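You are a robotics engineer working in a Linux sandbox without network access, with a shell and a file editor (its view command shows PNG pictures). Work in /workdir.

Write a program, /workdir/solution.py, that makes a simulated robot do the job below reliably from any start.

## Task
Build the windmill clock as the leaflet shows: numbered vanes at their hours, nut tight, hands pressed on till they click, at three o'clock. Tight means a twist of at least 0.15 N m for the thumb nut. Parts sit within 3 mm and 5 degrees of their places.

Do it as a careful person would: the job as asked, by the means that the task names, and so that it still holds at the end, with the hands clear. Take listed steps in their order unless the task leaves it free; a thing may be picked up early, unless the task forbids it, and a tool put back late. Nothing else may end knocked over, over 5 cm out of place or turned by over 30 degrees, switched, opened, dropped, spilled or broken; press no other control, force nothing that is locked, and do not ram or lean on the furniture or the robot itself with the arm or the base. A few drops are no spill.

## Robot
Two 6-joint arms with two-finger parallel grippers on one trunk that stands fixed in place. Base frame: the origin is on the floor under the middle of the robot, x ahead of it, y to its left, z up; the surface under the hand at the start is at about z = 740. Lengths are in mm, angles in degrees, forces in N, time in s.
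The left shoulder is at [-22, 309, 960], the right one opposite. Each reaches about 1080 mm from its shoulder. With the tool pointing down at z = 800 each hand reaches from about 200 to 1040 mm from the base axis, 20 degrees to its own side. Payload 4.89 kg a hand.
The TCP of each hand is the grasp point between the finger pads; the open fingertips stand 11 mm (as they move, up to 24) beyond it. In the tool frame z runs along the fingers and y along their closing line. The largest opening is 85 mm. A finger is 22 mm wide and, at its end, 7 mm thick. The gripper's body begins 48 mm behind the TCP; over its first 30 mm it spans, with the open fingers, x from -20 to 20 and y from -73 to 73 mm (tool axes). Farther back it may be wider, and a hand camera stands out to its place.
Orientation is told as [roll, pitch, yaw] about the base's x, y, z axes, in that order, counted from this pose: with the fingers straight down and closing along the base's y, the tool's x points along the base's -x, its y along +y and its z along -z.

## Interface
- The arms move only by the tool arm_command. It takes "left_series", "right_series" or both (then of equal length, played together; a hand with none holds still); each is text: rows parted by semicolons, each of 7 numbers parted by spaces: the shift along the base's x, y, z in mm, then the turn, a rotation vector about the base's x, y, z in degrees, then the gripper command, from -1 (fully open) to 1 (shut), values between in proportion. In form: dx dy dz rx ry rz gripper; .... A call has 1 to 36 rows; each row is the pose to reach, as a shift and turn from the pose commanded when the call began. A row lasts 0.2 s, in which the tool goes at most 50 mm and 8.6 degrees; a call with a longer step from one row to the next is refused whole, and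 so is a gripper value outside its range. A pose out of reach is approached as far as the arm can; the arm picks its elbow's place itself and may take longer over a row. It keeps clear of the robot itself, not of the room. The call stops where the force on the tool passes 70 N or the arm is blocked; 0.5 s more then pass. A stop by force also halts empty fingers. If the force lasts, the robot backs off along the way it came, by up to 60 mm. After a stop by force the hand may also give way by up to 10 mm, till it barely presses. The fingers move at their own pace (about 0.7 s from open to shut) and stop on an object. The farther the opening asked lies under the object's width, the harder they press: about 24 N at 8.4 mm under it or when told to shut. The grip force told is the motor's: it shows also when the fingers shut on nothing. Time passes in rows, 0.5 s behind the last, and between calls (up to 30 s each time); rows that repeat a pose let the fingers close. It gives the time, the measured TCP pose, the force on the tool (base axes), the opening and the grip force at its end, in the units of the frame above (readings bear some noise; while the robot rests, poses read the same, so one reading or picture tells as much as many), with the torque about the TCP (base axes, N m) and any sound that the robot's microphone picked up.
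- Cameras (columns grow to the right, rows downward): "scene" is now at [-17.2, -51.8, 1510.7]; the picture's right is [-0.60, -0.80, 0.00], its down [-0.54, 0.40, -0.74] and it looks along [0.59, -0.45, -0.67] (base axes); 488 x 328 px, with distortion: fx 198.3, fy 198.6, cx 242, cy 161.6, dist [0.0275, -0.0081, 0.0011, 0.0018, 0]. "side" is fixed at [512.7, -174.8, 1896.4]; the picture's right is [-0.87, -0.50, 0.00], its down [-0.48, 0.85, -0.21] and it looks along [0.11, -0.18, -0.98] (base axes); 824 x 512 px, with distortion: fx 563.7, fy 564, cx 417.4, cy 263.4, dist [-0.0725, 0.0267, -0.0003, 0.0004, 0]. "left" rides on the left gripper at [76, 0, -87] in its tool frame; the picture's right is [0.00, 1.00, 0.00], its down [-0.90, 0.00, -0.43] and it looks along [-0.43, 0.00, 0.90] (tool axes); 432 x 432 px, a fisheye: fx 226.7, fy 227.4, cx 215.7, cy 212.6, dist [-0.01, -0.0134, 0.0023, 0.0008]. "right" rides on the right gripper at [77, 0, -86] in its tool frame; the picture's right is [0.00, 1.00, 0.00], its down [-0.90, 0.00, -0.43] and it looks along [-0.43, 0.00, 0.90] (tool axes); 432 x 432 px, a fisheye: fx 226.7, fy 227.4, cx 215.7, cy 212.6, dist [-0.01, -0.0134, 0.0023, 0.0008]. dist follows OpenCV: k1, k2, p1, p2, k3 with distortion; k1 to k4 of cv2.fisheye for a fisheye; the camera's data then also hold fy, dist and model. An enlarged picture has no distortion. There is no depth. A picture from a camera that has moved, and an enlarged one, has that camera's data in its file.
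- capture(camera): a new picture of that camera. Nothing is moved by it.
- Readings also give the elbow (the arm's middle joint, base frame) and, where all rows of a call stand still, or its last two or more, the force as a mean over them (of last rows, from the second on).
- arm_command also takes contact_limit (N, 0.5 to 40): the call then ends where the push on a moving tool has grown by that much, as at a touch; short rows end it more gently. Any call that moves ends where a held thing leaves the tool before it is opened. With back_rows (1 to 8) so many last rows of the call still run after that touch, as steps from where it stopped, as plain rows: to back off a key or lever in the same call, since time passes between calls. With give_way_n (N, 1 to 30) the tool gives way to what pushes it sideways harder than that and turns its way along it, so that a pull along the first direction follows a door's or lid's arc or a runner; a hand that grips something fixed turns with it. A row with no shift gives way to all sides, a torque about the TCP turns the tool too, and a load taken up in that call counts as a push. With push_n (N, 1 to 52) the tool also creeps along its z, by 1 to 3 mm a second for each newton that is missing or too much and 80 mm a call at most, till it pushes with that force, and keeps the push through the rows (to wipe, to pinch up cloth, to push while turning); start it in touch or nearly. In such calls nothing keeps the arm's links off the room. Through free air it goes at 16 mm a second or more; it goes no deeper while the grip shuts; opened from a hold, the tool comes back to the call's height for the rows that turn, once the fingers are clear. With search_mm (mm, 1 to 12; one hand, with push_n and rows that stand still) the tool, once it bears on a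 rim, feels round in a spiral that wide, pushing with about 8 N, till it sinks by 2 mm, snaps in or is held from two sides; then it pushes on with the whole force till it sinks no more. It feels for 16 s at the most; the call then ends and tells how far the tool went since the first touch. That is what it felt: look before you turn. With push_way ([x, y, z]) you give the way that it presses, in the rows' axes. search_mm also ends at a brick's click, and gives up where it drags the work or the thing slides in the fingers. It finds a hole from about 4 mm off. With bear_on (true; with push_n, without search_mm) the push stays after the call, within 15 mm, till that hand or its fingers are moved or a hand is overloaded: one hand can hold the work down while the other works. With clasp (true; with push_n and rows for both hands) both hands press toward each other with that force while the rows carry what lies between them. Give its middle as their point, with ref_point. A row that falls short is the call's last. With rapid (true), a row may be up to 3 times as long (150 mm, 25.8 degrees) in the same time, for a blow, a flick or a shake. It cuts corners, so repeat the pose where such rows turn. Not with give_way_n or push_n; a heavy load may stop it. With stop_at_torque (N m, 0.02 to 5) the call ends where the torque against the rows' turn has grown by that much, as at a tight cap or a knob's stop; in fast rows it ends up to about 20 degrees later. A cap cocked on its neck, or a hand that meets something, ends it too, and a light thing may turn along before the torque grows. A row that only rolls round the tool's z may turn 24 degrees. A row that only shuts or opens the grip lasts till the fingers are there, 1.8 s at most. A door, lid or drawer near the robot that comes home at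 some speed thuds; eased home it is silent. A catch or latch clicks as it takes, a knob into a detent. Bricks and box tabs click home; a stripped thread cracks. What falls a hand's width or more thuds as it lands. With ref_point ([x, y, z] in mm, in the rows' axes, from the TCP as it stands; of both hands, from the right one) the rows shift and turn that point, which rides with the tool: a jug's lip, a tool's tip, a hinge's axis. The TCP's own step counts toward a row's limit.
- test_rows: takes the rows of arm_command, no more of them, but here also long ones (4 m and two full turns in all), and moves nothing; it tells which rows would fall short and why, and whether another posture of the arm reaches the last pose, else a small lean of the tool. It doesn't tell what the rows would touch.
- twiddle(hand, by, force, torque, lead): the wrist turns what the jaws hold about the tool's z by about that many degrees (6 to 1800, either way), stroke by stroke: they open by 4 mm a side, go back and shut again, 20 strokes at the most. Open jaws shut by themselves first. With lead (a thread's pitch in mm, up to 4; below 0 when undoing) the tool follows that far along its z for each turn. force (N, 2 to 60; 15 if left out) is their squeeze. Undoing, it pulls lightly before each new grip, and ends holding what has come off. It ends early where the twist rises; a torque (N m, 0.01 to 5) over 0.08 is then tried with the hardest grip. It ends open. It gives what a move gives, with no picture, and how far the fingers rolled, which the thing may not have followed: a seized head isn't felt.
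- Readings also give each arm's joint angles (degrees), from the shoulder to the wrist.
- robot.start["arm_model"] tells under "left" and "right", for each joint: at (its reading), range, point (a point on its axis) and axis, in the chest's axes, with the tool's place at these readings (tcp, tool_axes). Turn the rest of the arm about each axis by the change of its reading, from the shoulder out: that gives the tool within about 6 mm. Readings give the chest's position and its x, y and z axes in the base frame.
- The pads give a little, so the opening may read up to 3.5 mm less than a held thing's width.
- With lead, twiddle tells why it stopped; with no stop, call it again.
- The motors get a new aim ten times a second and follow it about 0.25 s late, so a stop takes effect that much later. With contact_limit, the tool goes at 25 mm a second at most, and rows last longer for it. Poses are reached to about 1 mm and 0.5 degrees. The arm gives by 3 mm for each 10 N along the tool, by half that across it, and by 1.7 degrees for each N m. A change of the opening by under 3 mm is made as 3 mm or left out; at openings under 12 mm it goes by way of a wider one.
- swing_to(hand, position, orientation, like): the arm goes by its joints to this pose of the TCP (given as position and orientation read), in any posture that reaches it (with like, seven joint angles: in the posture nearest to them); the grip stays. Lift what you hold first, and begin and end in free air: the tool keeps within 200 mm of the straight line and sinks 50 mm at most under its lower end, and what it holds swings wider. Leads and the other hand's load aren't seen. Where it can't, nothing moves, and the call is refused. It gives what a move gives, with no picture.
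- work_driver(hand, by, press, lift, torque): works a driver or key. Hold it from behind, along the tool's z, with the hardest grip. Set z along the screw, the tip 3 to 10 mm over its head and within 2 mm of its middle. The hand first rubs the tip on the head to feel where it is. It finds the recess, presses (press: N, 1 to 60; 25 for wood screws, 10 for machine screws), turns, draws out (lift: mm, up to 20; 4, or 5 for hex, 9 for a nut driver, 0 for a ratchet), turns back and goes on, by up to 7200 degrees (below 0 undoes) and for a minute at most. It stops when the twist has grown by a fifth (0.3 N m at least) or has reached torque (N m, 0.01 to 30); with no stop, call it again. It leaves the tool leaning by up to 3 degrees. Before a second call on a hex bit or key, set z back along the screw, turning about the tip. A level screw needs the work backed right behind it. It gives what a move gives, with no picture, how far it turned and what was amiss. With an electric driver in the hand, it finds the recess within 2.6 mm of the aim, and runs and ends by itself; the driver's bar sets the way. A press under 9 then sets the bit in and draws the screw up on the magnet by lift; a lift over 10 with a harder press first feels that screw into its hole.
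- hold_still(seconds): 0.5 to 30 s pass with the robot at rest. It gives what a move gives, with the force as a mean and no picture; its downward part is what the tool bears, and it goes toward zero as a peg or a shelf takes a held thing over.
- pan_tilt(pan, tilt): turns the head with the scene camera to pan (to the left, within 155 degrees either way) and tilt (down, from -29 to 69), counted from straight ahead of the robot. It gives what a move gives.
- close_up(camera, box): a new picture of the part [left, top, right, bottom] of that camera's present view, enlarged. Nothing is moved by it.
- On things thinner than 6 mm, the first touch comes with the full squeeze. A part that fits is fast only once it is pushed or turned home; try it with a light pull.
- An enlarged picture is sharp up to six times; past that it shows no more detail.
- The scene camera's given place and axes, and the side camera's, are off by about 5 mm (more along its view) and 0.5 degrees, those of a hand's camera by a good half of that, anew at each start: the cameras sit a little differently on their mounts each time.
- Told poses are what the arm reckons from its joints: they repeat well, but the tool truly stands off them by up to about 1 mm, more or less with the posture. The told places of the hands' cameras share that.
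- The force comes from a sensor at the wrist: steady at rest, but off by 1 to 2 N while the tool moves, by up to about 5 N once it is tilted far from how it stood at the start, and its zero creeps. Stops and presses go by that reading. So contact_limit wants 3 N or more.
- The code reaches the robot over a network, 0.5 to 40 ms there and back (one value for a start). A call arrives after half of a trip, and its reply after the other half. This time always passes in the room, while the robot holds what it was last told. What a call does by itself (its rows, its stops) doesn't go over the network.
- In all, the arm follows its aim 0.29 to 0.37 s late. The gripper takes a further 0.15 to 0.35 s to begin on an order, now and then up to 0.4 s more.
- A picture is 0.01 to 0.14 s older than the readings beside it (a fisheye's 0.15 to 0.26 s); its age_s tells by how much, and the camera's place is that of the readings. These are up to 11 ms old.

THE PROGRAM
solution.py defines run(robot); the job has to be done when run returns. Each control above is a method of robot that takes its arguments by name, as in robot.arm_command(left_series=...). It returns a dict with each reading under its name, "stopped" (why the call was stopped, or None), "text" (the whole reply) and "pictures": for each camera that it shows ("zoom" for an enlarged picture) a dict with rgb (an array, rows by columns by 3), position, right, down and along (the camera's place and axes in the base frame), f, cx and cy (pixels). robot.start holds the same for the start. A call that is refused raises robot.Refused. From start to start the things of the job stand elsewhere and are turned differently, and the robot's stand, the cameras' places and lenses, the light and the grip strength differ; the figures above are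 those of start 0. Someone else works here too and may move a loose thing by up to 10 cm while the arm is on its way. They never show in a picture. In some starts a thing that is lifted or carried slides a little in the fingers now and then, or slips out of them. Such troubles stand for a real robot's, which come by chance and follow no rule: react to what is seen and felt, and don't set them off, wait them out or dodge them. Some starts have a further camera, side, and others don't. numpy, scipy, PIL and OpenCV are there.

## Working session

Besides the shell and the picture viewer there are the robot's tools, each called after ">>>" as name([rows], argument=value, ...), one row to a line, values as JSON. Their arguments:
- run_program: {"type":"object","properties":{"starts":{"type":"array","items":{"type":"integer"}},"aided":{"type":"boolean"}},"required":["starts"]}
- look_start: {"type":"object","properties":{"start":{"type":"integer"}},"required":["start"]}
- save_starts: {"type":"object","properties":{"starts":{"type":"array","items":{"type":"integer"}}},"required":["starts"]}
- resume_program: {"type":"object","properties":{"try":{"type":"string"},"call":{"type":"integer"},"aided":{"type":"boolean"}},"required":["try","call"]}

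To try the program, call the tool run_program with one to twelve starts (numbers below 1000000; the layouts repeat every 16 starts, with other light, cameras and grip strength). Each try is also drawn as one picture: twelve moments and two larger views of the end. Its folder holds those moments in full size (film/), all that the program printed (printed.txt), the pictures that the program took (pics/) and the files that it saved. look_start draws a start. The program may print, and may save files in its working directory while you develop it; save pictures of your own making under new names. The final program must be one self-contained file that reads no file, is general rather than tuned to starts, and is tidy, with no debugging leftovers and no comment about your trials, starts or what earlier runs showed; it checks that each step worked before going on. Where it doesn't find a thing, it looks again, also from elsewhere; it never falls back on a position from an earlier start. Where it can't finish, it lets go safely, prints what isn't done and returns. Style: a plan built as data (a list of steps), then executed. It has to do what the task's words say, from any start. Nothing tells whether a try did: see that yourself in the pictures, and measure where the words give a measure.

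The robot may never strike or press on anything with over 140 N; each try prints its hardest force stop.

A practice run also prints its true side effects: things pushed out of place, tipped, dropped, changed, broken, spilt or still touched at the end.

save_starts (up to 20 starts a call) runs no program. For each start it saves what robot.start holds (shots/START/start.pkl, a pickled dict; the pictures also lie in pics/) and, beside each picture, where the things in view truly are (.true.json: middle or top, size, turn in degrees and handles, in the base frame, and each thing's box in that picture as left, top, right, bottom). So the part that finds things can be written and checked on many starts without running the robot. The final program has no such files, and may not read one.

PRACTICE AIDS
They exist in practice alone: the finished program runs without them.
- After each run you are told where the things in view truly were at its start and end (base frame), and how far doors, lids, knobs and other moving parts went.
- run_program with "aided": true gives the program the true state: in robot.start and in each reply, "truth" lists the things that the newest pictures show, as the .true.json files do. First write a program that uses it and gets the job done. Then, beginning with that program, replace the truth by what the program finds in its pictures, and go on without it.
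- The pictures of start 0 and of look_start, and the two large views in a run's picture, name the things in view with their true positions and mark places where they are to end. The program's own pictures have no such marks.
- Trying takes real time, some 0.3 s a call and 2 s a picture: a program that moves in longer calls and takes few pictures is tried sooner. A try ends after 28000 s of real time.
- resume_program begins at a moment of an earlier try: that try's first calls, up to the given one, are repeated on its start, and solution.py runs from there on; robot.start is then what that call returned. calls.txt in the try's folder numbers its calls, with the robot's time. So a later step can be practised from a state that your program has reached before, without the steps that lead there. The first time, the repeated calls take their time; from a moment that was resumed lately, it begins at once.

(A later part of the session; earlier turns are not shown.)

View /workdir/tmp/a.png

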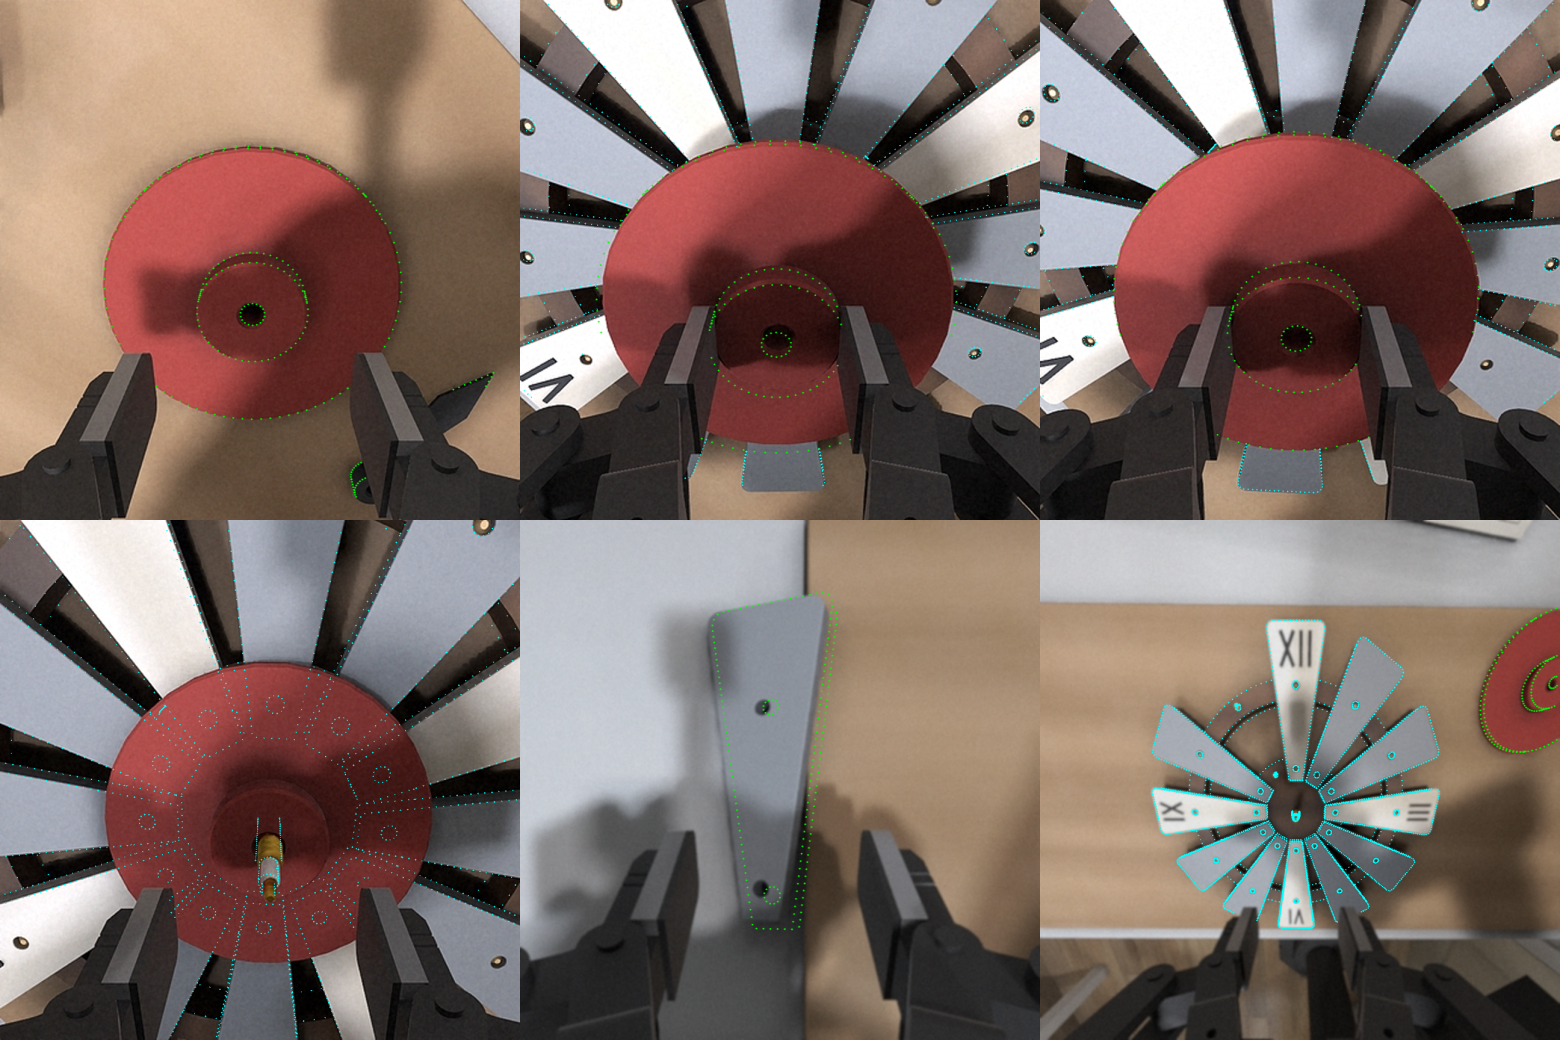

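```bash
cd /workdir && wc -l src/*.py && cat src/a_head.py src/b_shapes.py
```

```text
   96 src/a_head.py
  251 src/b_shapes.py
  218 src/c_vision.py
  135 src/d_arm.py
  270 src/e_scene.py
  129 src/f_planner.py
  237 src/g_job.py
 1336 total
"""Builds the windmill clock: vanes, hub cover, thumb nut, hour hand and minute hand.

Parts are found by fitting their edges in the hand cameras' pictures. Each is picked up, measured
again in the fingers, set on its place under a force limit and checked before the next step begins.
Lengths are in mm and angles in degrees; a pose is a 4 x 4 matrix in the robot's base frame.
"""
import functools
import itertools
from collections import Counter, namedtuple

import cv2
import numpy as np
from scipy.spatial import ConvexHull, KDTree
from scipy.spatial.transform import Rotation

# What to do, in the leaflet's order: a method of Job, the kind of part and the hour at which it points.
Step = namedtuple("Step", "action kind hour", defaults=(None, None))
PLAN = [
    Step("look_round"),
    Step("set_vane", "III", 3),
    Step("set_vane", "VI", 6),
    Step("set_vane", "IX", 9),
    *(Step("set_vane", "plain", hour) for hour in (1, 2, 4, 5, 7, 8, 10, 11)),
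    Step("check_clock"),
    Step("set_cover", "cover", 12),
    Step("start_nut", "nut", 12),
    Step("tighten_nut"),
    Step("press_hand", "hour hand", 3),
    Step("press_hand", "minute hand", 12),
    Step("check_clock"),
]

TABLE = 740.0          # rough height of the table top
BOARD_THICKNESS = 9.0
FULL_OPENING = 85.0


class Trouble(Exception):
    """A step did not go as planned; it may be tried again."""


# ---------------------------------------------------------------- poses

def rigid(rotation=np.eye(3), place=(0, 0, 0)):
    pose = np.eye(4)
    pose[:3, :3], pose[:3, 3] = rotation, place
    return pose


def turn(x=0.0, y=0.0, z=0.0):
    """The pose that turns by this rotation vector."""
    return rigid(Rotation.from_rotvec([x, y, z], degrees=True).as_matrix())


def shift(x=0.0, y=0.0, z=0.0):
    return rigid(place=(x, y, z))


def level(x, y, z, yaw=0.0):
    return shift(x, y, z) @ turn(z=yaw)


def nudged(pose, change):
    """The pose shifted by change[:3] and turned about its own origin by change[3:], base axes."""
    return rigid(turn(*change[3:])[:3, :3] @ pose[:3, :3], pose[:3, 3] + change[:3])


def difference(pose, start):
    """The change that nudges start to pose."""
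    spin = Rotation.from_matrix(pose[:3, :3] @ start[:3, :3].T).as_rotvec(degrees=True)
    return np.r_[pose[:3, 3] - start[:3, 3], spin]


def apply(pose, points):
    return np.asarray(points, float) @ pose[:3, :3].T + pose[:3, 3]


def lean(pose):
    """How far the pose's z axis is from the vertical, up or down."""
    return np.degrees(np.arccos(np.clip(abs(pose[..., 2, 2]), 0, 1)))


def heading(pose):
    return np.degrees(np.arctan2(pose[1, 0], pose[0, 0]))


def wrapped(angle, period=360.0):
    return (angle + period / 2) % period - period / 2


def unit(vectors):
    return vectors / np.maximum(norm(vectors, axis=-1, keepdims=True), 1e-9)


inv, norm = np.linalg.inv, np.linalg.norm
DOWN = turn(y=180)     # the tool with its fingers straight down, closing along the base's y


# ---------------------------------------------------------------- shapes

class Shape:
    """A thing as points along its edges, round shafts (foot, head, radius) and convex lumps."""

    def __init__(self, points=(), tangents=(), shafts=(), lumps=()):
        self.points, self.tangents = np.reshape(points, (-1, 3)), np.reshape(tangents, (-1, 3))
        self.shafts, self.lumps = list(shafts), list(lumps)

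    def __add__(self, other):
        return Shape(np.vstack([self.points, other.points]),
                     np.vstack([self.tangents, other.tangents]),
                     self.shafts + other.shafts, self.lumps + other.lumps)

    def at(self, pose):
        shafts = [(apply(pose, foot), apply(pose, head), r) for foot, head, r in self.shafts]
        back = inv(pose)
        return Shape(apply(pose, self.points), self.tangents @ pose[:3, :3].T, shafts,
                     [planes @ back for planes in self.lumps])

    def clearance(self, points):
        """About how near the points come to the lumps; below zero if one is inside."""
        return min((points @ planes[:, :3].T + planes[:, 3]).max(1).min(initial=np.inf)
                   for planes in self.lumps)

    def hides(self, points, eye):
        hidden = np.zeros(len(points), bool)
        for planes in self.lumps:
            outside = points @ planes[:, :3].T + planes[:, 3] + 0.15
            rate = (eye - points) @ planes[:, :3].T + 1e-9
            crossing = -outside / rate
            hidden |= (np.where(rate < 0, crossing, 0).max(1).clip(0)
                       < np.where(rate > 0, crossing, 1).min(1).clip(None, 1))
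        return hidden

    def edges(self, eye):
        """The points and tangents of the edges and shaft outlines that face the eye."""
        points, tangents = [self.points], [self.tangents]
        for foot, head, radius in self.shafts:
            axis = unit(head - foot)
            toward = eye - foot - axis * np.dot(eye - foot, axis)
            sine = min(radius / max(norm(toward), 1e-6), 1)
            count = int(norm(head - foot) / 1.5)
            stem = foot + np.outer((np.arange(count) + 0.5) / count, head - foot)
            for side in (-1, 1):
                aside = side * np.sqrt(1 - sine ** 2) * np.cross(axis, unit(toward))
                points.append(stem + radius * (sine * unit(toward) + aside))
                tangents.append(np.tile(axis, (count, 1)))
        points, tangents = np.vstack(points), np.vstack(tangents)
        seen = ~self.hides(points, eye)
        return points[seen], tangents[seen]


def joined(shapes):
    return sum(shapes, Shape())


def circle(radius, corners=96):
    angles = np.arange(corners) * 2 * np.pi / corners
    return radius * np.c_[np.cos(angles), np.sin(angles)]


def mirrored(half):
    """An outline from its half on one side of the x axis."""
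    return np.array(half + [(x, -y) for x, y in half[::-1] if y])


def rectangle(x, y):
    return mirrored([(-x, y), (x, y)])


def rim(outline, z, step=2.5):
    loop = np.c_[np.vstack([outline, outline[:1]]), np.full(len(outline) + 1, z)]
    sides = np.diff(loop, axis=0)
    ends = np.cumsum(norm(sides, axis=1))
    count = max(10, round(ends[-1] / step))
    along = (np.arange(count) + 0.5) * ends[-1] / count
    side = np.searchsorted(ends, along)
    tangents = unit(sides[side])
    return Shape(loop[side + 1] - tangents * (ends[side] - along)[:, None], tangents)


def lump(corners):
    return Shape(lumps=[np.unique(ConvexHull(corners).equations.round(6), axis=0)])


def block(outline, bottom, top):
    return lump([(x, y, z) for x, y in outline for z in (bottom, top)])


def slab(outline, bottom, top, step=2.5):
    return rim(outline, bottom, step) + rim(outline, top, step) + block(outline, bottom, top)


def shaft(radius, bottom, top):
    return (block(circle(radius, 24 if radius > 5 else 8), bottom, top)
            + Shape(shafts=[(np.array([0, 0, bottom]), np.array([0, 0, top]), radius)]))


def disc(radius, bottom, top, step=2.5):
    return shaft(radius, bottom, top) + rim(circle(radius), bottom, step) + rim(circle(radius), top, step)


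def hole(radius, z, x=0.0):
    return rim(circle(radius) + (x, 0), z, 1.5)


def fingertip(width):
    """How far the fingertips stand beyond the TCP at this opening."""
    return np.interp(width, [0, 20, 30, 40, 50, 65, 85], [23.8, 24, 23.3, 22.2, 20.7, 17.5, 11])


@functools.lru_cache(None)
def gripper(width):
    """The fingers, their links and the body in the tool frame, with points on the outer corners."""
    half, tip = width / 2, fingertip(width)
    pad = [(half, tip), (half + 7, tip), (half + 14, tip - 20), (half + 14, tip - 38), (half, tip - 38)]
    links = [(half + 6, tip - 32), (half + 20, tip - 32), (half + 31, -48), (12, -48)]
    shape = block(rectangle(20, 73), -78, -48) + rim(rectangle(20, 73), -48, 10)
    for side in (-1, 1):
        shape += lump([(x, side * y, z) for x in (-11, 11) for y, z in pad])
        shape += lump([(x, side * y, z) for x in (-19, 19) for y, z in links])
        shape += rim(rectangle(11, 3.5) + (0, side * (half + 3.5)), tip, 2)
    return shape


CAMERA_HOUSING = slab(rectangle(40, 25) + (60, 0), -115, -68, 10)
VANE = (slab(mirrored([(-59.9, 6.9), (54.1, 24), (56.2, 23.8), (58.1, 22.8), (59.4, 21.1), (59.8, 19)]), 0, 8.8)
        + hole(2.85, 8.8, -49) + hole(2.85, 8.8, 18))
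COVER = disc(55.7, 0, 5.1, 4) + disc(19.9, 5.1, 15.2) + hole(4.35, 15.2)
NUT = slab(circle(13.5, 12), 0, 10, 1.4) + hole(4.3, 10)
HUB = disc(9, 0, 9.3, 1.5)
HOUR_HAND = HUB + hole(3, 8.6) + rim(mirrored([(0, 2.25), (51.9, 9.3), (74.4, 0)]), 0.6)
MINUTE_HAND = HUB + hole(1.9, 8.6) + rim(mirrored([(0, 2.25), (75.6, 6.2), (108.3, 0)]), 0.6)
SPINDLE_TOP = 75.0
BOARD_SIZE = np.array([350.0, 900.0])
BOARD = slab(rectangle(*BOARD_SIZE / 2), -BOARD_THICKNESS, 0, 6)


def clock_frame():
    """The wheel with its pins and spindle: origin on the board, x toward twelve o'clock."""
    inner, outer = circle(102.6, 24), circle(117.8, 24)
    shape = disc(53.5, 0, 20, 4) + shaft(4, 20, 55) + disc(2.85, 57, 67.5, 1) + shaft(1.75, 67.5, SPINDLE_TOP)
    shape += joined(rim(circle(radius), z, 5) for radius in (101.6, 117.8) for z in (1, 20))
    shape += joined(block([inner[k], outer[k], outer[k - 1], inner[k - 1]], 1, 20) for k in range(24))
    shape += joined(slab(mirrored([(50, 6), (104, 6)]), 4, 17.5, 4).at(turn(z=a)) for a in (0, 120, 240))
    pin = shaft(2.4, 20, 24.6) + rim(circle(2.4), 20) + rim(circle(1.15), 28)
    return shape + joined(pin.at(turn(z=a) @ shift(r)) for a in range(0, 360, 30) for r in (43, 110))


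FRAME = clock_frame()
NUMERALS = {  # strokes from bottom to top, as places along the line of writing
    "III": [(-6.5, -6.5), (0, 0), (6.5, 6.5)],
    "VI": [(-3.7, -9), (-3.7, 1.6), (8.3, 8.3)],
    "IX": [(-8.3, -8.3), (-1.6, 9), (9, -1.6)],
}


Grasp = namedtuple("Grasp", "cost tool width opening")
STYLES = ([(0, 1.5, 16, 0), (0, 1.5, 9, 6), (0, 3, 9, 12), (0, 4.5, 9, 24)]     # roll, gap, room, cost
          + [(roll, 4, 12, 25 + abs(roll)) for roll in (-18, -12, -6, 6, 12, 18)])


@functools.lru_cache(None)
def tilted_tool(roll, pitch):
    return turn(x=roll) @ turn(y=pitch) @ DOWN


def grasps(foot, width, height, cost=0.0, touch=0.0, pitches=range(-30, 55, 6)):
    """Tool poses in a part's frame that grip two sides which rise from the foot, and meet them at x = touch.

    The tool may pitch about the closing line and roll across it. The higher fingertip stays by a gap
    over the foot, and the fingers come down with some room to spare.
    """
    found = []
    for pitch, (roll, gap, room, extra) in itertools.product(pitches, STYLES):
        sine = np.sin(np.radians(pitch))
        middle = gap + 11 * abs(sine)
        if middle - touch * sine < height - 2.5:
            tips = foot @ shift(z=middle - width / 2 * np.sin(np.radians(abs(roll)))) @ tilted_tool(roll, pitch)
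            found.append(Grasp(cost + extra + 0.3 * abs(pitch), tips @ shift(z=-fingertip(width)),
                               round(width), round(width) + room))
    return found


def vane_grasps(x):
    """A vane tapers: it is held by the pads' corners at its wide end, or by their edges if these are steep."""
    cost = 0.25 * abs(x - 15)
    return (grasps(level(x, 0, 0), 35.3 + 0.3 * x, 8.8, cost, 11)
            + grasps(level(x, 0, 0, 180), 35.3 + 0.3 * x, 8.8, cost, -11)
            + grasps(level(x, 0, 0, 180), 32.3 + 0.3 * x, 8.8, cost + 8, 11, range(36, 55, 6)))


def hub_grasps(yaw):
    """A hand is held by its hub; a finger may stand over its blade."""
    blade = 1.5 * bool(yaw % 180)
    return [grasp for x in (0, -4, 4)
            for grasp in grasps(turn(z=yaw) @ shift(x, 0, blade), 18, 9.3 - blade, 5 * blade + 2 * abs(x), -x)]


class Model:
    """A kind of part.

    face is the height of its plainest outline and symmetry the turn after which it looks the same.
    seat is where it sits on the wheel when it points at twelve, hover the height at which it is lined up
    with the seat, and most_lean how far the tool may lean there.
    """

    def __init__(self, shape, face, symmetry, seat, hover, most_lean, grasps):
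        self.shape, self.face, self.symmetry = shape, face, symmetry
        self.seat, self.rise, self.most_lean = seat, hover - seat[2, 3], most_lean
        self.grasps = list(itertools.chain(*grasps))
        self.costs, self.tools = np.array([g.cost for g in self.grasps]), np.array([g.tool for g in self.grasps])


YAWS = range(0, 360, 30)
VANE_MODEL = Model(VANE, 8.8, 360, shift(92, 0, 20), 38, 50, map(vane_grasps, range(-39, 43, 9)))
MODELS = {
    **{name: VANE_MODEL for name in (*NUMERALS, "plain")},
    "cover": Model(COVER, 5.1, 30, shift(z=29), 82, 19, (grasps(level(0, 0, 5.1, yaw), 40, 10) for yaw in YAWS)),
    "nut": Model(NUT, 10, 30, shift(z=44.2), 82, 2, (grasps(turn(z=yaw + 15), 26, 10) for yaw in YAWS)),
    "hour hand": Model(HOUR_HAND, 0.6, 360, shift(z=57.5), 82, 2, map(hub_grasps, YAWS)),
    "minute hand": Model(MINUTE_HAND, 0.6, 360, shift(z=68), 82, 2, map(hub_grasps, YAWS)),
}


class Part:
    """A part and its pose; score tells how well it was seen."""

    def __init__(self, kind, pose, score=1.0):
        self.kind, self.pose, self.score, self.model = kind, pose, score, MODELS[kind]

    @property
    def points(self):
        return apply(self.pose, self.model.shape.points)

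    @property
    def middle(self):
        points = self.model.shape.points
        return apply(self.pose, (points.min(0) + points.max(0)) / 2)

    def is_at(self, other):
        """Whether the two can only be the same thing."""
        turned = abs(wrapped(heading(self.pose) - heading(other.pose), self.model.symmetry))
        return self.model is other.model and norm((self.middle - other.middle)[:2]) < (30 if turned < 20 else 12)


def seat(kind, hour):
    return turn(z=-30 * hour) @ MODELS[kind].seat
```

```bash
cd /workdir && cat src/c_vision.py src/d_arm.py
```

```text
# ---------------------------------------------------------------- pictures

Match = namedtuple("Match", "score pose")
# How far a fitted pose may stray from its guess: shifts along x, y, z and turns about them.
FIXED = np.full(6, 0.01)
FLAT = np.array([30, 30, 0.01, 0.01, 0.01, 30])
LEVEL = np.array([30, 30, 10, 0.01, 0.01, 30])
FREE = np.array([30, 30, 4, 12, 12, 30])
MOUNT = np.array([3, 3, 7, 0.4, 0.4, 0.4])


def best_of(matches):
    return max(matches, key=lambda match: match.score, default=Match(0.0, np.eye(4)))


class Camera:
    """Takes enlarged pictures; mount is how the camera truly sits, relative to its told place."""

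    def __init__(self, robot, name):
        self.robot, self.name, self.mount = robot, name, np.eye(4)
        self.native = robot.start["pictures"][name]
        self.size = np.array(self.native["rgb"].shape[1::-1])

    def picture(self, place=None, points=None, hand=Shape()):
        """A picture of the whole view, or of these points as the camera sees them from its place."""
        low, high = np.zeros(2), self.size
        if points is not None:
            local = apply(inv(place), points)
            slope = norm(local[:, :2], axis=1) / np.maximum(local[:, 2], 1)
            spread = np.arctan(slope).clip(0, 0.95) if self.native["model"] == "fisheye" else slope
            pixels = (unit(local[:, :2]) * spread[:, None] * self.native["f"]
                      + (self.native["cx"], self.native["cy"])).clip(0, self.size)
            half = np.maximum(np.ptp(pixels, axis=0) / 2 + 6, 40)
            middle = ((pixels.min(0) + pixels.max(0)) / 2)
            low, high = (middle - half).clip(0), np.minimum(middle + half, self.size)
        reply = self.robot.close_up(camera=self.name, box=[int(v) for v in (*low, *high)])
        return Picture(reply["pictures"]["zoom"], self, hand)


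def told_place(data):
    return rigid(np.transpose([data["right"], data["down"], data["along"]]), data["position"])


class Picture:
    """A picture without distortion; hand is the shape of the gripper that stands in its way."""

    def __init__(self, data, camera, hand):
        self.colours = cv2.GaussianBlur(data["rgb"].astype(np.float32), (0, 0), 0.8)
        self.told, self.camera, self.hand = told_place(data), camera, hand
        self.focal, self.middle = data["f"], np.array([data["cx"], data["cy"]])

    @property
    def place(self):
        return self.told @ self.camera.mount

    def project(self, points):
        local = apply(inv(self.place), points)
        return local[..., :2] / np.maximum(local[..., 2:], 1) * self.focal + self.middle

    def shows(self, points):
        pixels = self.project(points)
        shown = ((pixels > 2) & (pixels < np.subtract(self.colours.shape[1::-1], 3))).all(-1)
        shown[shown] = ~self.hand.hides(points[shown], self.place[:3, 3])
        return shown

    def sample(self, pixels):
        return cv2.remap(self.colours, pixels.astype(np.float32), None, cv2.INTER_LINEAR,
                         borderMode=cv2.BORDER_REPLICATE)

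    def edges_across(self, pixels, normals, reach):
        """Edges on a line across each pixel: their offsets and strengths from 0 to 1."""
        offsets = np.arange(-np.ceil(reach) - 2, np.ceil(reach) + 3)
        line = pixels[:, None] + offsets[:, None] * normals[:, None]
        aside = 1.5 * normals[:, None, ::-1] * (1, -1)
        before, on, after = (self.sample(line + k * aside) for k in (-1, 0, 1))
        profile = (before + on + after) / 3
        slope = norm(profile[:, 2:] - profile[:, :-2], axis=-1) / 2
        low, peak, high = slope[:, :-2], slope[:, 1:-1], slope[:, 2:]
        drift = norm(after - before, axis=-1)[:, 2:-2] / 3
        faint = 1.8 + 0.012 * profile[:, 2:-2].mean(-1)
        strength = (peak ** 2 - 2 * drift ** 2).clip(0) / (peak ** 2 + faint ** 2)
        fine = 0.5 * (low - high) / np.minimum(low - 2 * peak + high, -1e-6)
        return offsets[2:-2] + fine.clip(-1, 1), strength * (peak >= low) * (peak > high)


class Trace:
    """The edges that one picture shows near those of a shape, within reach (mm) of them."""

    def __init__(self, picture, shape, pose, reach, others):
        eye = picture.place[:3, 3]
        points, tangents = shape.edges(apply(inv(pose), eye))
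        placed = apply(pose, points)
        seen = picture.shows(placed)
        seen[seen] = ~others.hides(placed[seen], eye)
        self.picture, self.points, self.share = picture, points[seen], seen.mean()
        if seen.any():
            self.pixels = picture.project(placed[seen])
            along = picture.project(apply(pose, self.points + tangents[seen])) - self.pixels
            scale = picture.focal / np.median(norm(placed[seen] - eye, axis=1))
            self.normals = unit(along)[:, ::-1] * (1, -1)
            self.weights = (norm(along, axis=1) / scale).clip(0, 1)
            self.reach = max(reach * scale, 3)
            self.offsets, self.strengths = picture.edges_across(self.pixels, self.normals, self.reach)

    def gaps(self, pose, spread):
        """How far the edges found lie from the shape's, and how likely each is the right one."""
        moved = ((self.picture.project(apply(pose, self.points)) - self.pixels) * self.normals).sum(1)
        gaps = self.offsets - moved[:, None]
        return gaps, self.strengths * np.exp(-0.5 * (gaps / spread) ** 2)

    def equations(self, pose, spread):
        """Weighted rows for a change of the pose and of the camera's mount, and their right side."""
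        gaps, likely = self.gaps(pose, spread)
        total = likely.sum(1) + 1e-9
        place, placed = self.picture.place, apply(pose, self.points)
        local = apply(inv(place), placed)
        slope = np.c_[self.normals, -(self.normals * local[:, :2]).sum(1) / local[:, 2]]
        slope *= self.picture.focal / local[:, 2:]
        pull = slope @ place[:3, :3].T
        rows = np.c_[pull, np.radians(np.cross(placed - pose[:3, 3], pull)),
                     -slope, -np.radians(np.cross(local, slope))]
        weight = np.sqrt(self.weights * total / (total + 0.3)) / (0.5 + spread)
        return rows * weight[:, None], (likely * gaps).sum(1) / total * weight


def fit(shape, guess, pictures, slack, reach, others=Shape(), calibrate=False):
    """Moves the shape from the guess until its edges lie on those in the pictures.

    The score is the share of its edges found there. With calibrate, the camera's mount is fitted too.
    """
    pose, camera = guess, pictures[0].camera
    firmness = 1 / np.r_[slack, MOUNT]
    free = 12 if calibrate else 6
    for near, rounds in ((reach, 8), (reach / 4, 4), (0, 3)):
        traces = [Trace(picture, shape, pose, near, others) for picture in pictures]
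        traces = [trace for trace in traces if len(trace.points) >= 8]
        if sum(max(trace.share, len(trace.points) / 400) for trace in traces) < 0.2:
            return Match(0.0, guess)
        for progress in np.linspace(1, 0, rounds):
            rows, sides = zip(*(t.equations(pose, (t.reach / 2.5) ** progress) for t in traces))
            drift = np.r_[difference(pose, guess), difference(camera.mount, np.eye(4))]
            rows = np.vstack([*rows, np.diag(firmness)])[:, :free]
            change = np.linalg.solve(rows.T @ rows, rows.T @ np.r_[(*sides, -drift * firmness)])
            pose = nudged(pose, change[:6])
            if calibrate:
                camera.mount = camera.mount @ nudged(np.eye(4), change[6:])
    found = np.concatenate([trace.gaps(pose, 1.0)[1].max(1) for trace in traces])
    return Match(np.average(found, weights=np.concatenate([t.weights for t in traces])), pose)


def flatten(pictures, plane, half, pixel):
    """What the pictures show of a plane around its origin; rows go along its x, columns along y."""
    x, y = np.meshgrid(*(np.arange(-h, h + pixel / 2, pixel) for h in half), indexing="ij")
    points = apply(plane, np.stack([x, y, 0 * x], -1))
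    image, known = np.zeros((*x.shape, 3), np.float32), np.zeros(x.shape, bool)
    for picture in pictures:
        new = ~known
        new[new] = picture.shows(points[new])
        image[new], known = picture.sample(picture.project(points))[new], known | new
    return image, known


def sightings(shape, face, pictures, plane, half, pixel, turns=range(0, 360, 5), count=6):
    """Likely poses of a shape that lies on the plane, by the outline that it has at the height face."""
    image, known = flatten(pictures, plane @ shift(z=face), half, pixel)
    tone = np.log(cv2.GaussianBlur(image, (0, 0), 0.7) + 25)
    dx, dy = (cv2.Sobel(tone, cv2.CV_32F, *order) / 8 for order in ((0, 1), (1, 0)))
    xx, xy, yy = (cv2.GaussianBlur((a * b).sum(-1), (0, 0), 0.8) for a, b in ((dx, dx), (dx, dy), (dy, dy)))
    known = cv2.erode(known.astype(np.float32), np.ones((7, 7)))
    points, tangents = shape.edges(np.array([0, 0, 1e4]))
    chosen = np.flatnonzero((abs(points[:, 2] - face) < 1) & (abs(tangents[:, 2]) < 0.5))
    chosen = chosen[::1 + len(chosen) // 70]
    middle = points[chosen].mean(0) * (1, 1, 0)
    margin = int(norm(points[chosen] - middle, axis=1).max() / pixel) + 2
    fields = []
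    for angle in np.radians(np.arange(0, 180, 15)):
        c, s = np.cos(angle), np.sin(angle)
        across = s * s * xx - 2 * s * c * xy + c * c * yy
        field = (4 * across - 3 * (xx + yy)).clip(0) / (across + 0.025 ** 2) * known
        field = cv2.dilate(field.astype(np.float32), np.ones((3, 3)))
        fields.append(np.pad(cv2.GaussianBlur(field, (0, 0), 0.8), margin))
    scores = np.zeros((len(turns), *known.shape), np.float32)
    for score, yaw in zip(scores, turns):
        steps = np.rint(apply(turn(z=yaw), points[chosen] - middle) / pixel).astype(int) + margin
        ways = np.degrees(np.arctan2(tangents[chosen, 1], tangents[chosen, 0])) + yaw
        for (row, column, _), way in zip(steps, np.rint(ways / 15).astype(int) % 12):
            score += fields[way][row:row + len(known), column:column + known.shape[1]]
    best, found = scores.max(0) / len(chosen), []
    while len(found) < count and best.max() > 0.3:
        row, column = np.unravel_index(best.argmax(), best.shape)
        yaw = turns[scores[:, row, column].argmax()]
        pose = plane @ level(row * pixel - half[0], column * pixel - half[1], 0, yaw) @ shift(*-middle)
        found.append(Match(best.max(), pose))
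        cv2.circle(best, (int(column), int(row)), int(20 / pixel), 0, -1)
    return found


def numeral(pictures, pose):
    """Reads a vane's numeral; one without is "plain"."""
    image, known = flatten(pictures, pose @ shift(42, 0, 9), (15, 16), 0.5)
    grey = image.mean(-1)[:, ::-1]
    paper = cv2.morphologyEx(grey, cv2.MORPH_CLOSE, np.ones((1, 17)))
    ink = (1 - (grey + 5) / (paper + 5)).astype(np.float32)
    if known.mean() < 0.9:
        return None
    if np.percentile(ink, 90) < 0.15:
        return "plain"
    likeness = {}
    for name, strokes in NUMERALS.items():
        pattern = np.zeros((51, 55), np.float32)
        for bottom, top in strokes:
            cv2.line(pattern, (round(27 + 2 * bottom), 3), (round(27 + 2 * top), 47), 1, 5)
        pattern = cv2.GaussianBlur(pattern, (0, 0), 1.2)
        likeness[name] = cv2.matchTemplate(ink, pattern, cv2.TM_CCOEFF_NORMED).max()
    best = max(likeness, key=likeness.get)
    return best if likeness[best] > 0.55 else None


# ---------------------------------------------------------------- arms

class Arm:
    """One arm: its reach, its straight moves, its gripper and its camera."""

    WRIST_LIMIT = 166.0    # the last joint is kept this near the middle of its range
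    SPARE_REACH = 9.0
    LOWEST_WRIST = TABLE + 120

    def __init__(self, link, side):
        self.link, self.side = link, side
        model = link.robot.start["arm_model"][side]
        joints = np.array(model["point"]) + link.reading["chest position"]
        across = np.array(model["axis"][1])
        flat = joints - np.outer(joints @ across, across)
        self.base = joints[0]
        self.offset = np.dot(joints[6] - joints[0], across)
        self.length = norm(flat[3] - flat[1]) + norm(flat[4] - flat[3])
        self.knuckle = norm((flat[6] - flat[5])[:2])
        self.hand_length = model["point"][5][2] - model["tcp"][2]
        self.aim = self.pose
        self.opening = FULL_OPENING
        self.camera = Camera(link.robot, side)
        self.lens = inv(self.pose) @ told_place(self.camera.native)
        self.calibrated = False

    def read(self, name):
        return self.link.reading[f"{self.side}_{name}"]

    @property
    def pose(self):
        spin = Rotation.from_euler("xyz", self.read("orientation"), degrees=True).as_matrix()
        return rigid(spin, self.read("position")) @ DOWN

    @property
    def width(self):
        return self.read("width")

    def posture(self, poses):
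        """For tool poses: the reach to spare, the last joint's angle and the arm's bearing."""
        along, camera_side = poses[..., :3, 2], poses[..., :3, 0]
        wrist = poses[..., :3, 3] - self.hand_length * along - self.base
        radius = np.maximum(norm(wrist[..., :2], axis=-1), abs(self.offset) + 1)
        bearing = np.arctan2(wrist[..., 1], wrist[..., 0]) - np.arcsin(self.offset / radius)
        across = np.stack([-np.sin(bearing), np.cos(bearing), 0 * bearing], -1)
        outward = unit(np.cross(along, across))
        knuckle = wrist - self.knuckle * outward - self.offset * across
        stretch = norm(knuckle, axis=-1)
        roll = np.arctan2((np.cross(outward, camera_side) * along).sum(-1),
                          -(outward * camera_side).sum(-1))
        height = np.minimum(wrist[..., 2], knuckle[..., 2]) + self.base[2]
        spare = np.min([self.length - stretch, stretch - 180, height - self.LOWEST_WRIST], axis=0)
        return spare, np.degrees(roll), np.degrees(bearing)

    def reaches(self, poses, spare=SPARE_REACH, wrist=WRIST_LIMIT):
        left, roll, _ = self.posture(poses)
        return (left >= spare) & (abs(roll) <= wrist)

    def line(self, start, end, step=45.0):
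        """Poses from start to end, a row apart; the wrist turns the way that its range allows."""
        def split(pose):
            axis = np.cross([0, 0, -1], pose[:3, 2])
            tilt = unit(axis) * lean(pose)
            return tilt, heading(turn(*-tilt) @ pose @ DOWN), sum(self.posture(pose)[1:])

        (tilt0, yaw0, round0), (tilt1, yaw1, round1) = split(start), split(end)
        spin = round1 - round0 + wrapped(yaw1 - yaw0 - (round1 - round0))
        travel = end[:3, 3] - start[:3, 3]
        count = 1 + int(max(norm(travel) / step, np.hypot(spin, norm(tilt1 - tilt0)) / 7.8))
        return [shift(*(start[:3, 3] + s * travel)) @ turn(*(tilt0 + s * (tilt1 - tilt0)))
                @ turn(z=yaw0 + s * spin) @ DOWN for s in np.arange(1, count + 1) / count]

    def follow(self, poses, **options):
        """Goes through the poses, one a row. Returns why it stopped early, or None."""
        poses = list(poses) + [poses[-1]]
        command = 1 - 2 * np.clip(self.opening / FULL_OPENING, 0, 1)
        while poses:
            rows = [difference(pose, self.aim) for pose in poses[:36]]
            rows = list(itertools.takewhile(lambda row: norm(row[3:]) < 150, rows))
            text = "; ".join(" ".join(f"{v:.3f}" for v in (*row, command)) for row in rows)
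            stopped = self.link.call("arm_command", **{f"{self.side}_series": text}, **options)
            self.aim, poses = poses[len(rows) - 1], poses[len(rows):]
            off = difference(self.pose, self.aim)
            if stopped or norm(off[:3]) > 6 or norm(off[3:]) > 2:
                self.aim = self.pose
            if stopped:
                return stopped
        return None

    def move(self, *targets, step=45.0, **options):
        poses = [self.aim]
        for target in targets:
            if abs(difference(target, poses[-1])).max() > 0.05:
                poses += self.line(poses[-1], target, step)
        return self.follow(poses[1:] or poses, **options)

    def within_reach(self, pose):
        """The pose, drawn toward the arm's base as far as needed."""
        short = max(self.SPARE_REACH / 2 - self.posture(pose)[0], 0)
        return shift(*unit((self.base - pose[:3, 3]) * (1, 1, 0)) * 1.2 * short) @ pose

    def travel(self, pose, height):
        """Up to this height at least, across and down to the pose."""
        height = max(height, min(self.aim[2, 3], pose[2, 3]))
        above = [self.within_reach(shift(z=max(height - p[2, 3], 0)) @ p) for p in (self.aim, pose)]
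        if self.move(*above, pose):
            raise Trouble(f"the {self.side} arm met something on its way")

    def set_opening(self, opening):
        self.opening = opening
        command = 1 - 2 * np.clip(opening / FULL_OPENING, 0, 1)
        self.link.call("arm_command", **{f"{self.side}_series": f"0 0 0 0 0 0 {command:.3f}"})

    def picture(self, points=None):
        if self.link.last != "hold_still":
            self.link.call("hold_still", seconds=0.5)
        return self.camera.picture(self.pose @ self.lens, points, gripper(round(self.width)).at(self.pose))


class Link:
    """The robot's controls, with the newest readings and what has been heard."""

    def __init__(self, robot):
        self.robot, self.reading, self.last, self.heard = robot, robot.start, None, ""

    def call(self, control, **arguments):
        try:
            self.reading = getattr(self.robot, control)(**arguments)
        except self.robot.Refused as refusal:
            raise Trouble(f"{control} was refused: {refusal}") from None
        self.last = control
        self.heard += f" {self.reading.get('heard') or ''}"
        return self.reading["stopped"]
```

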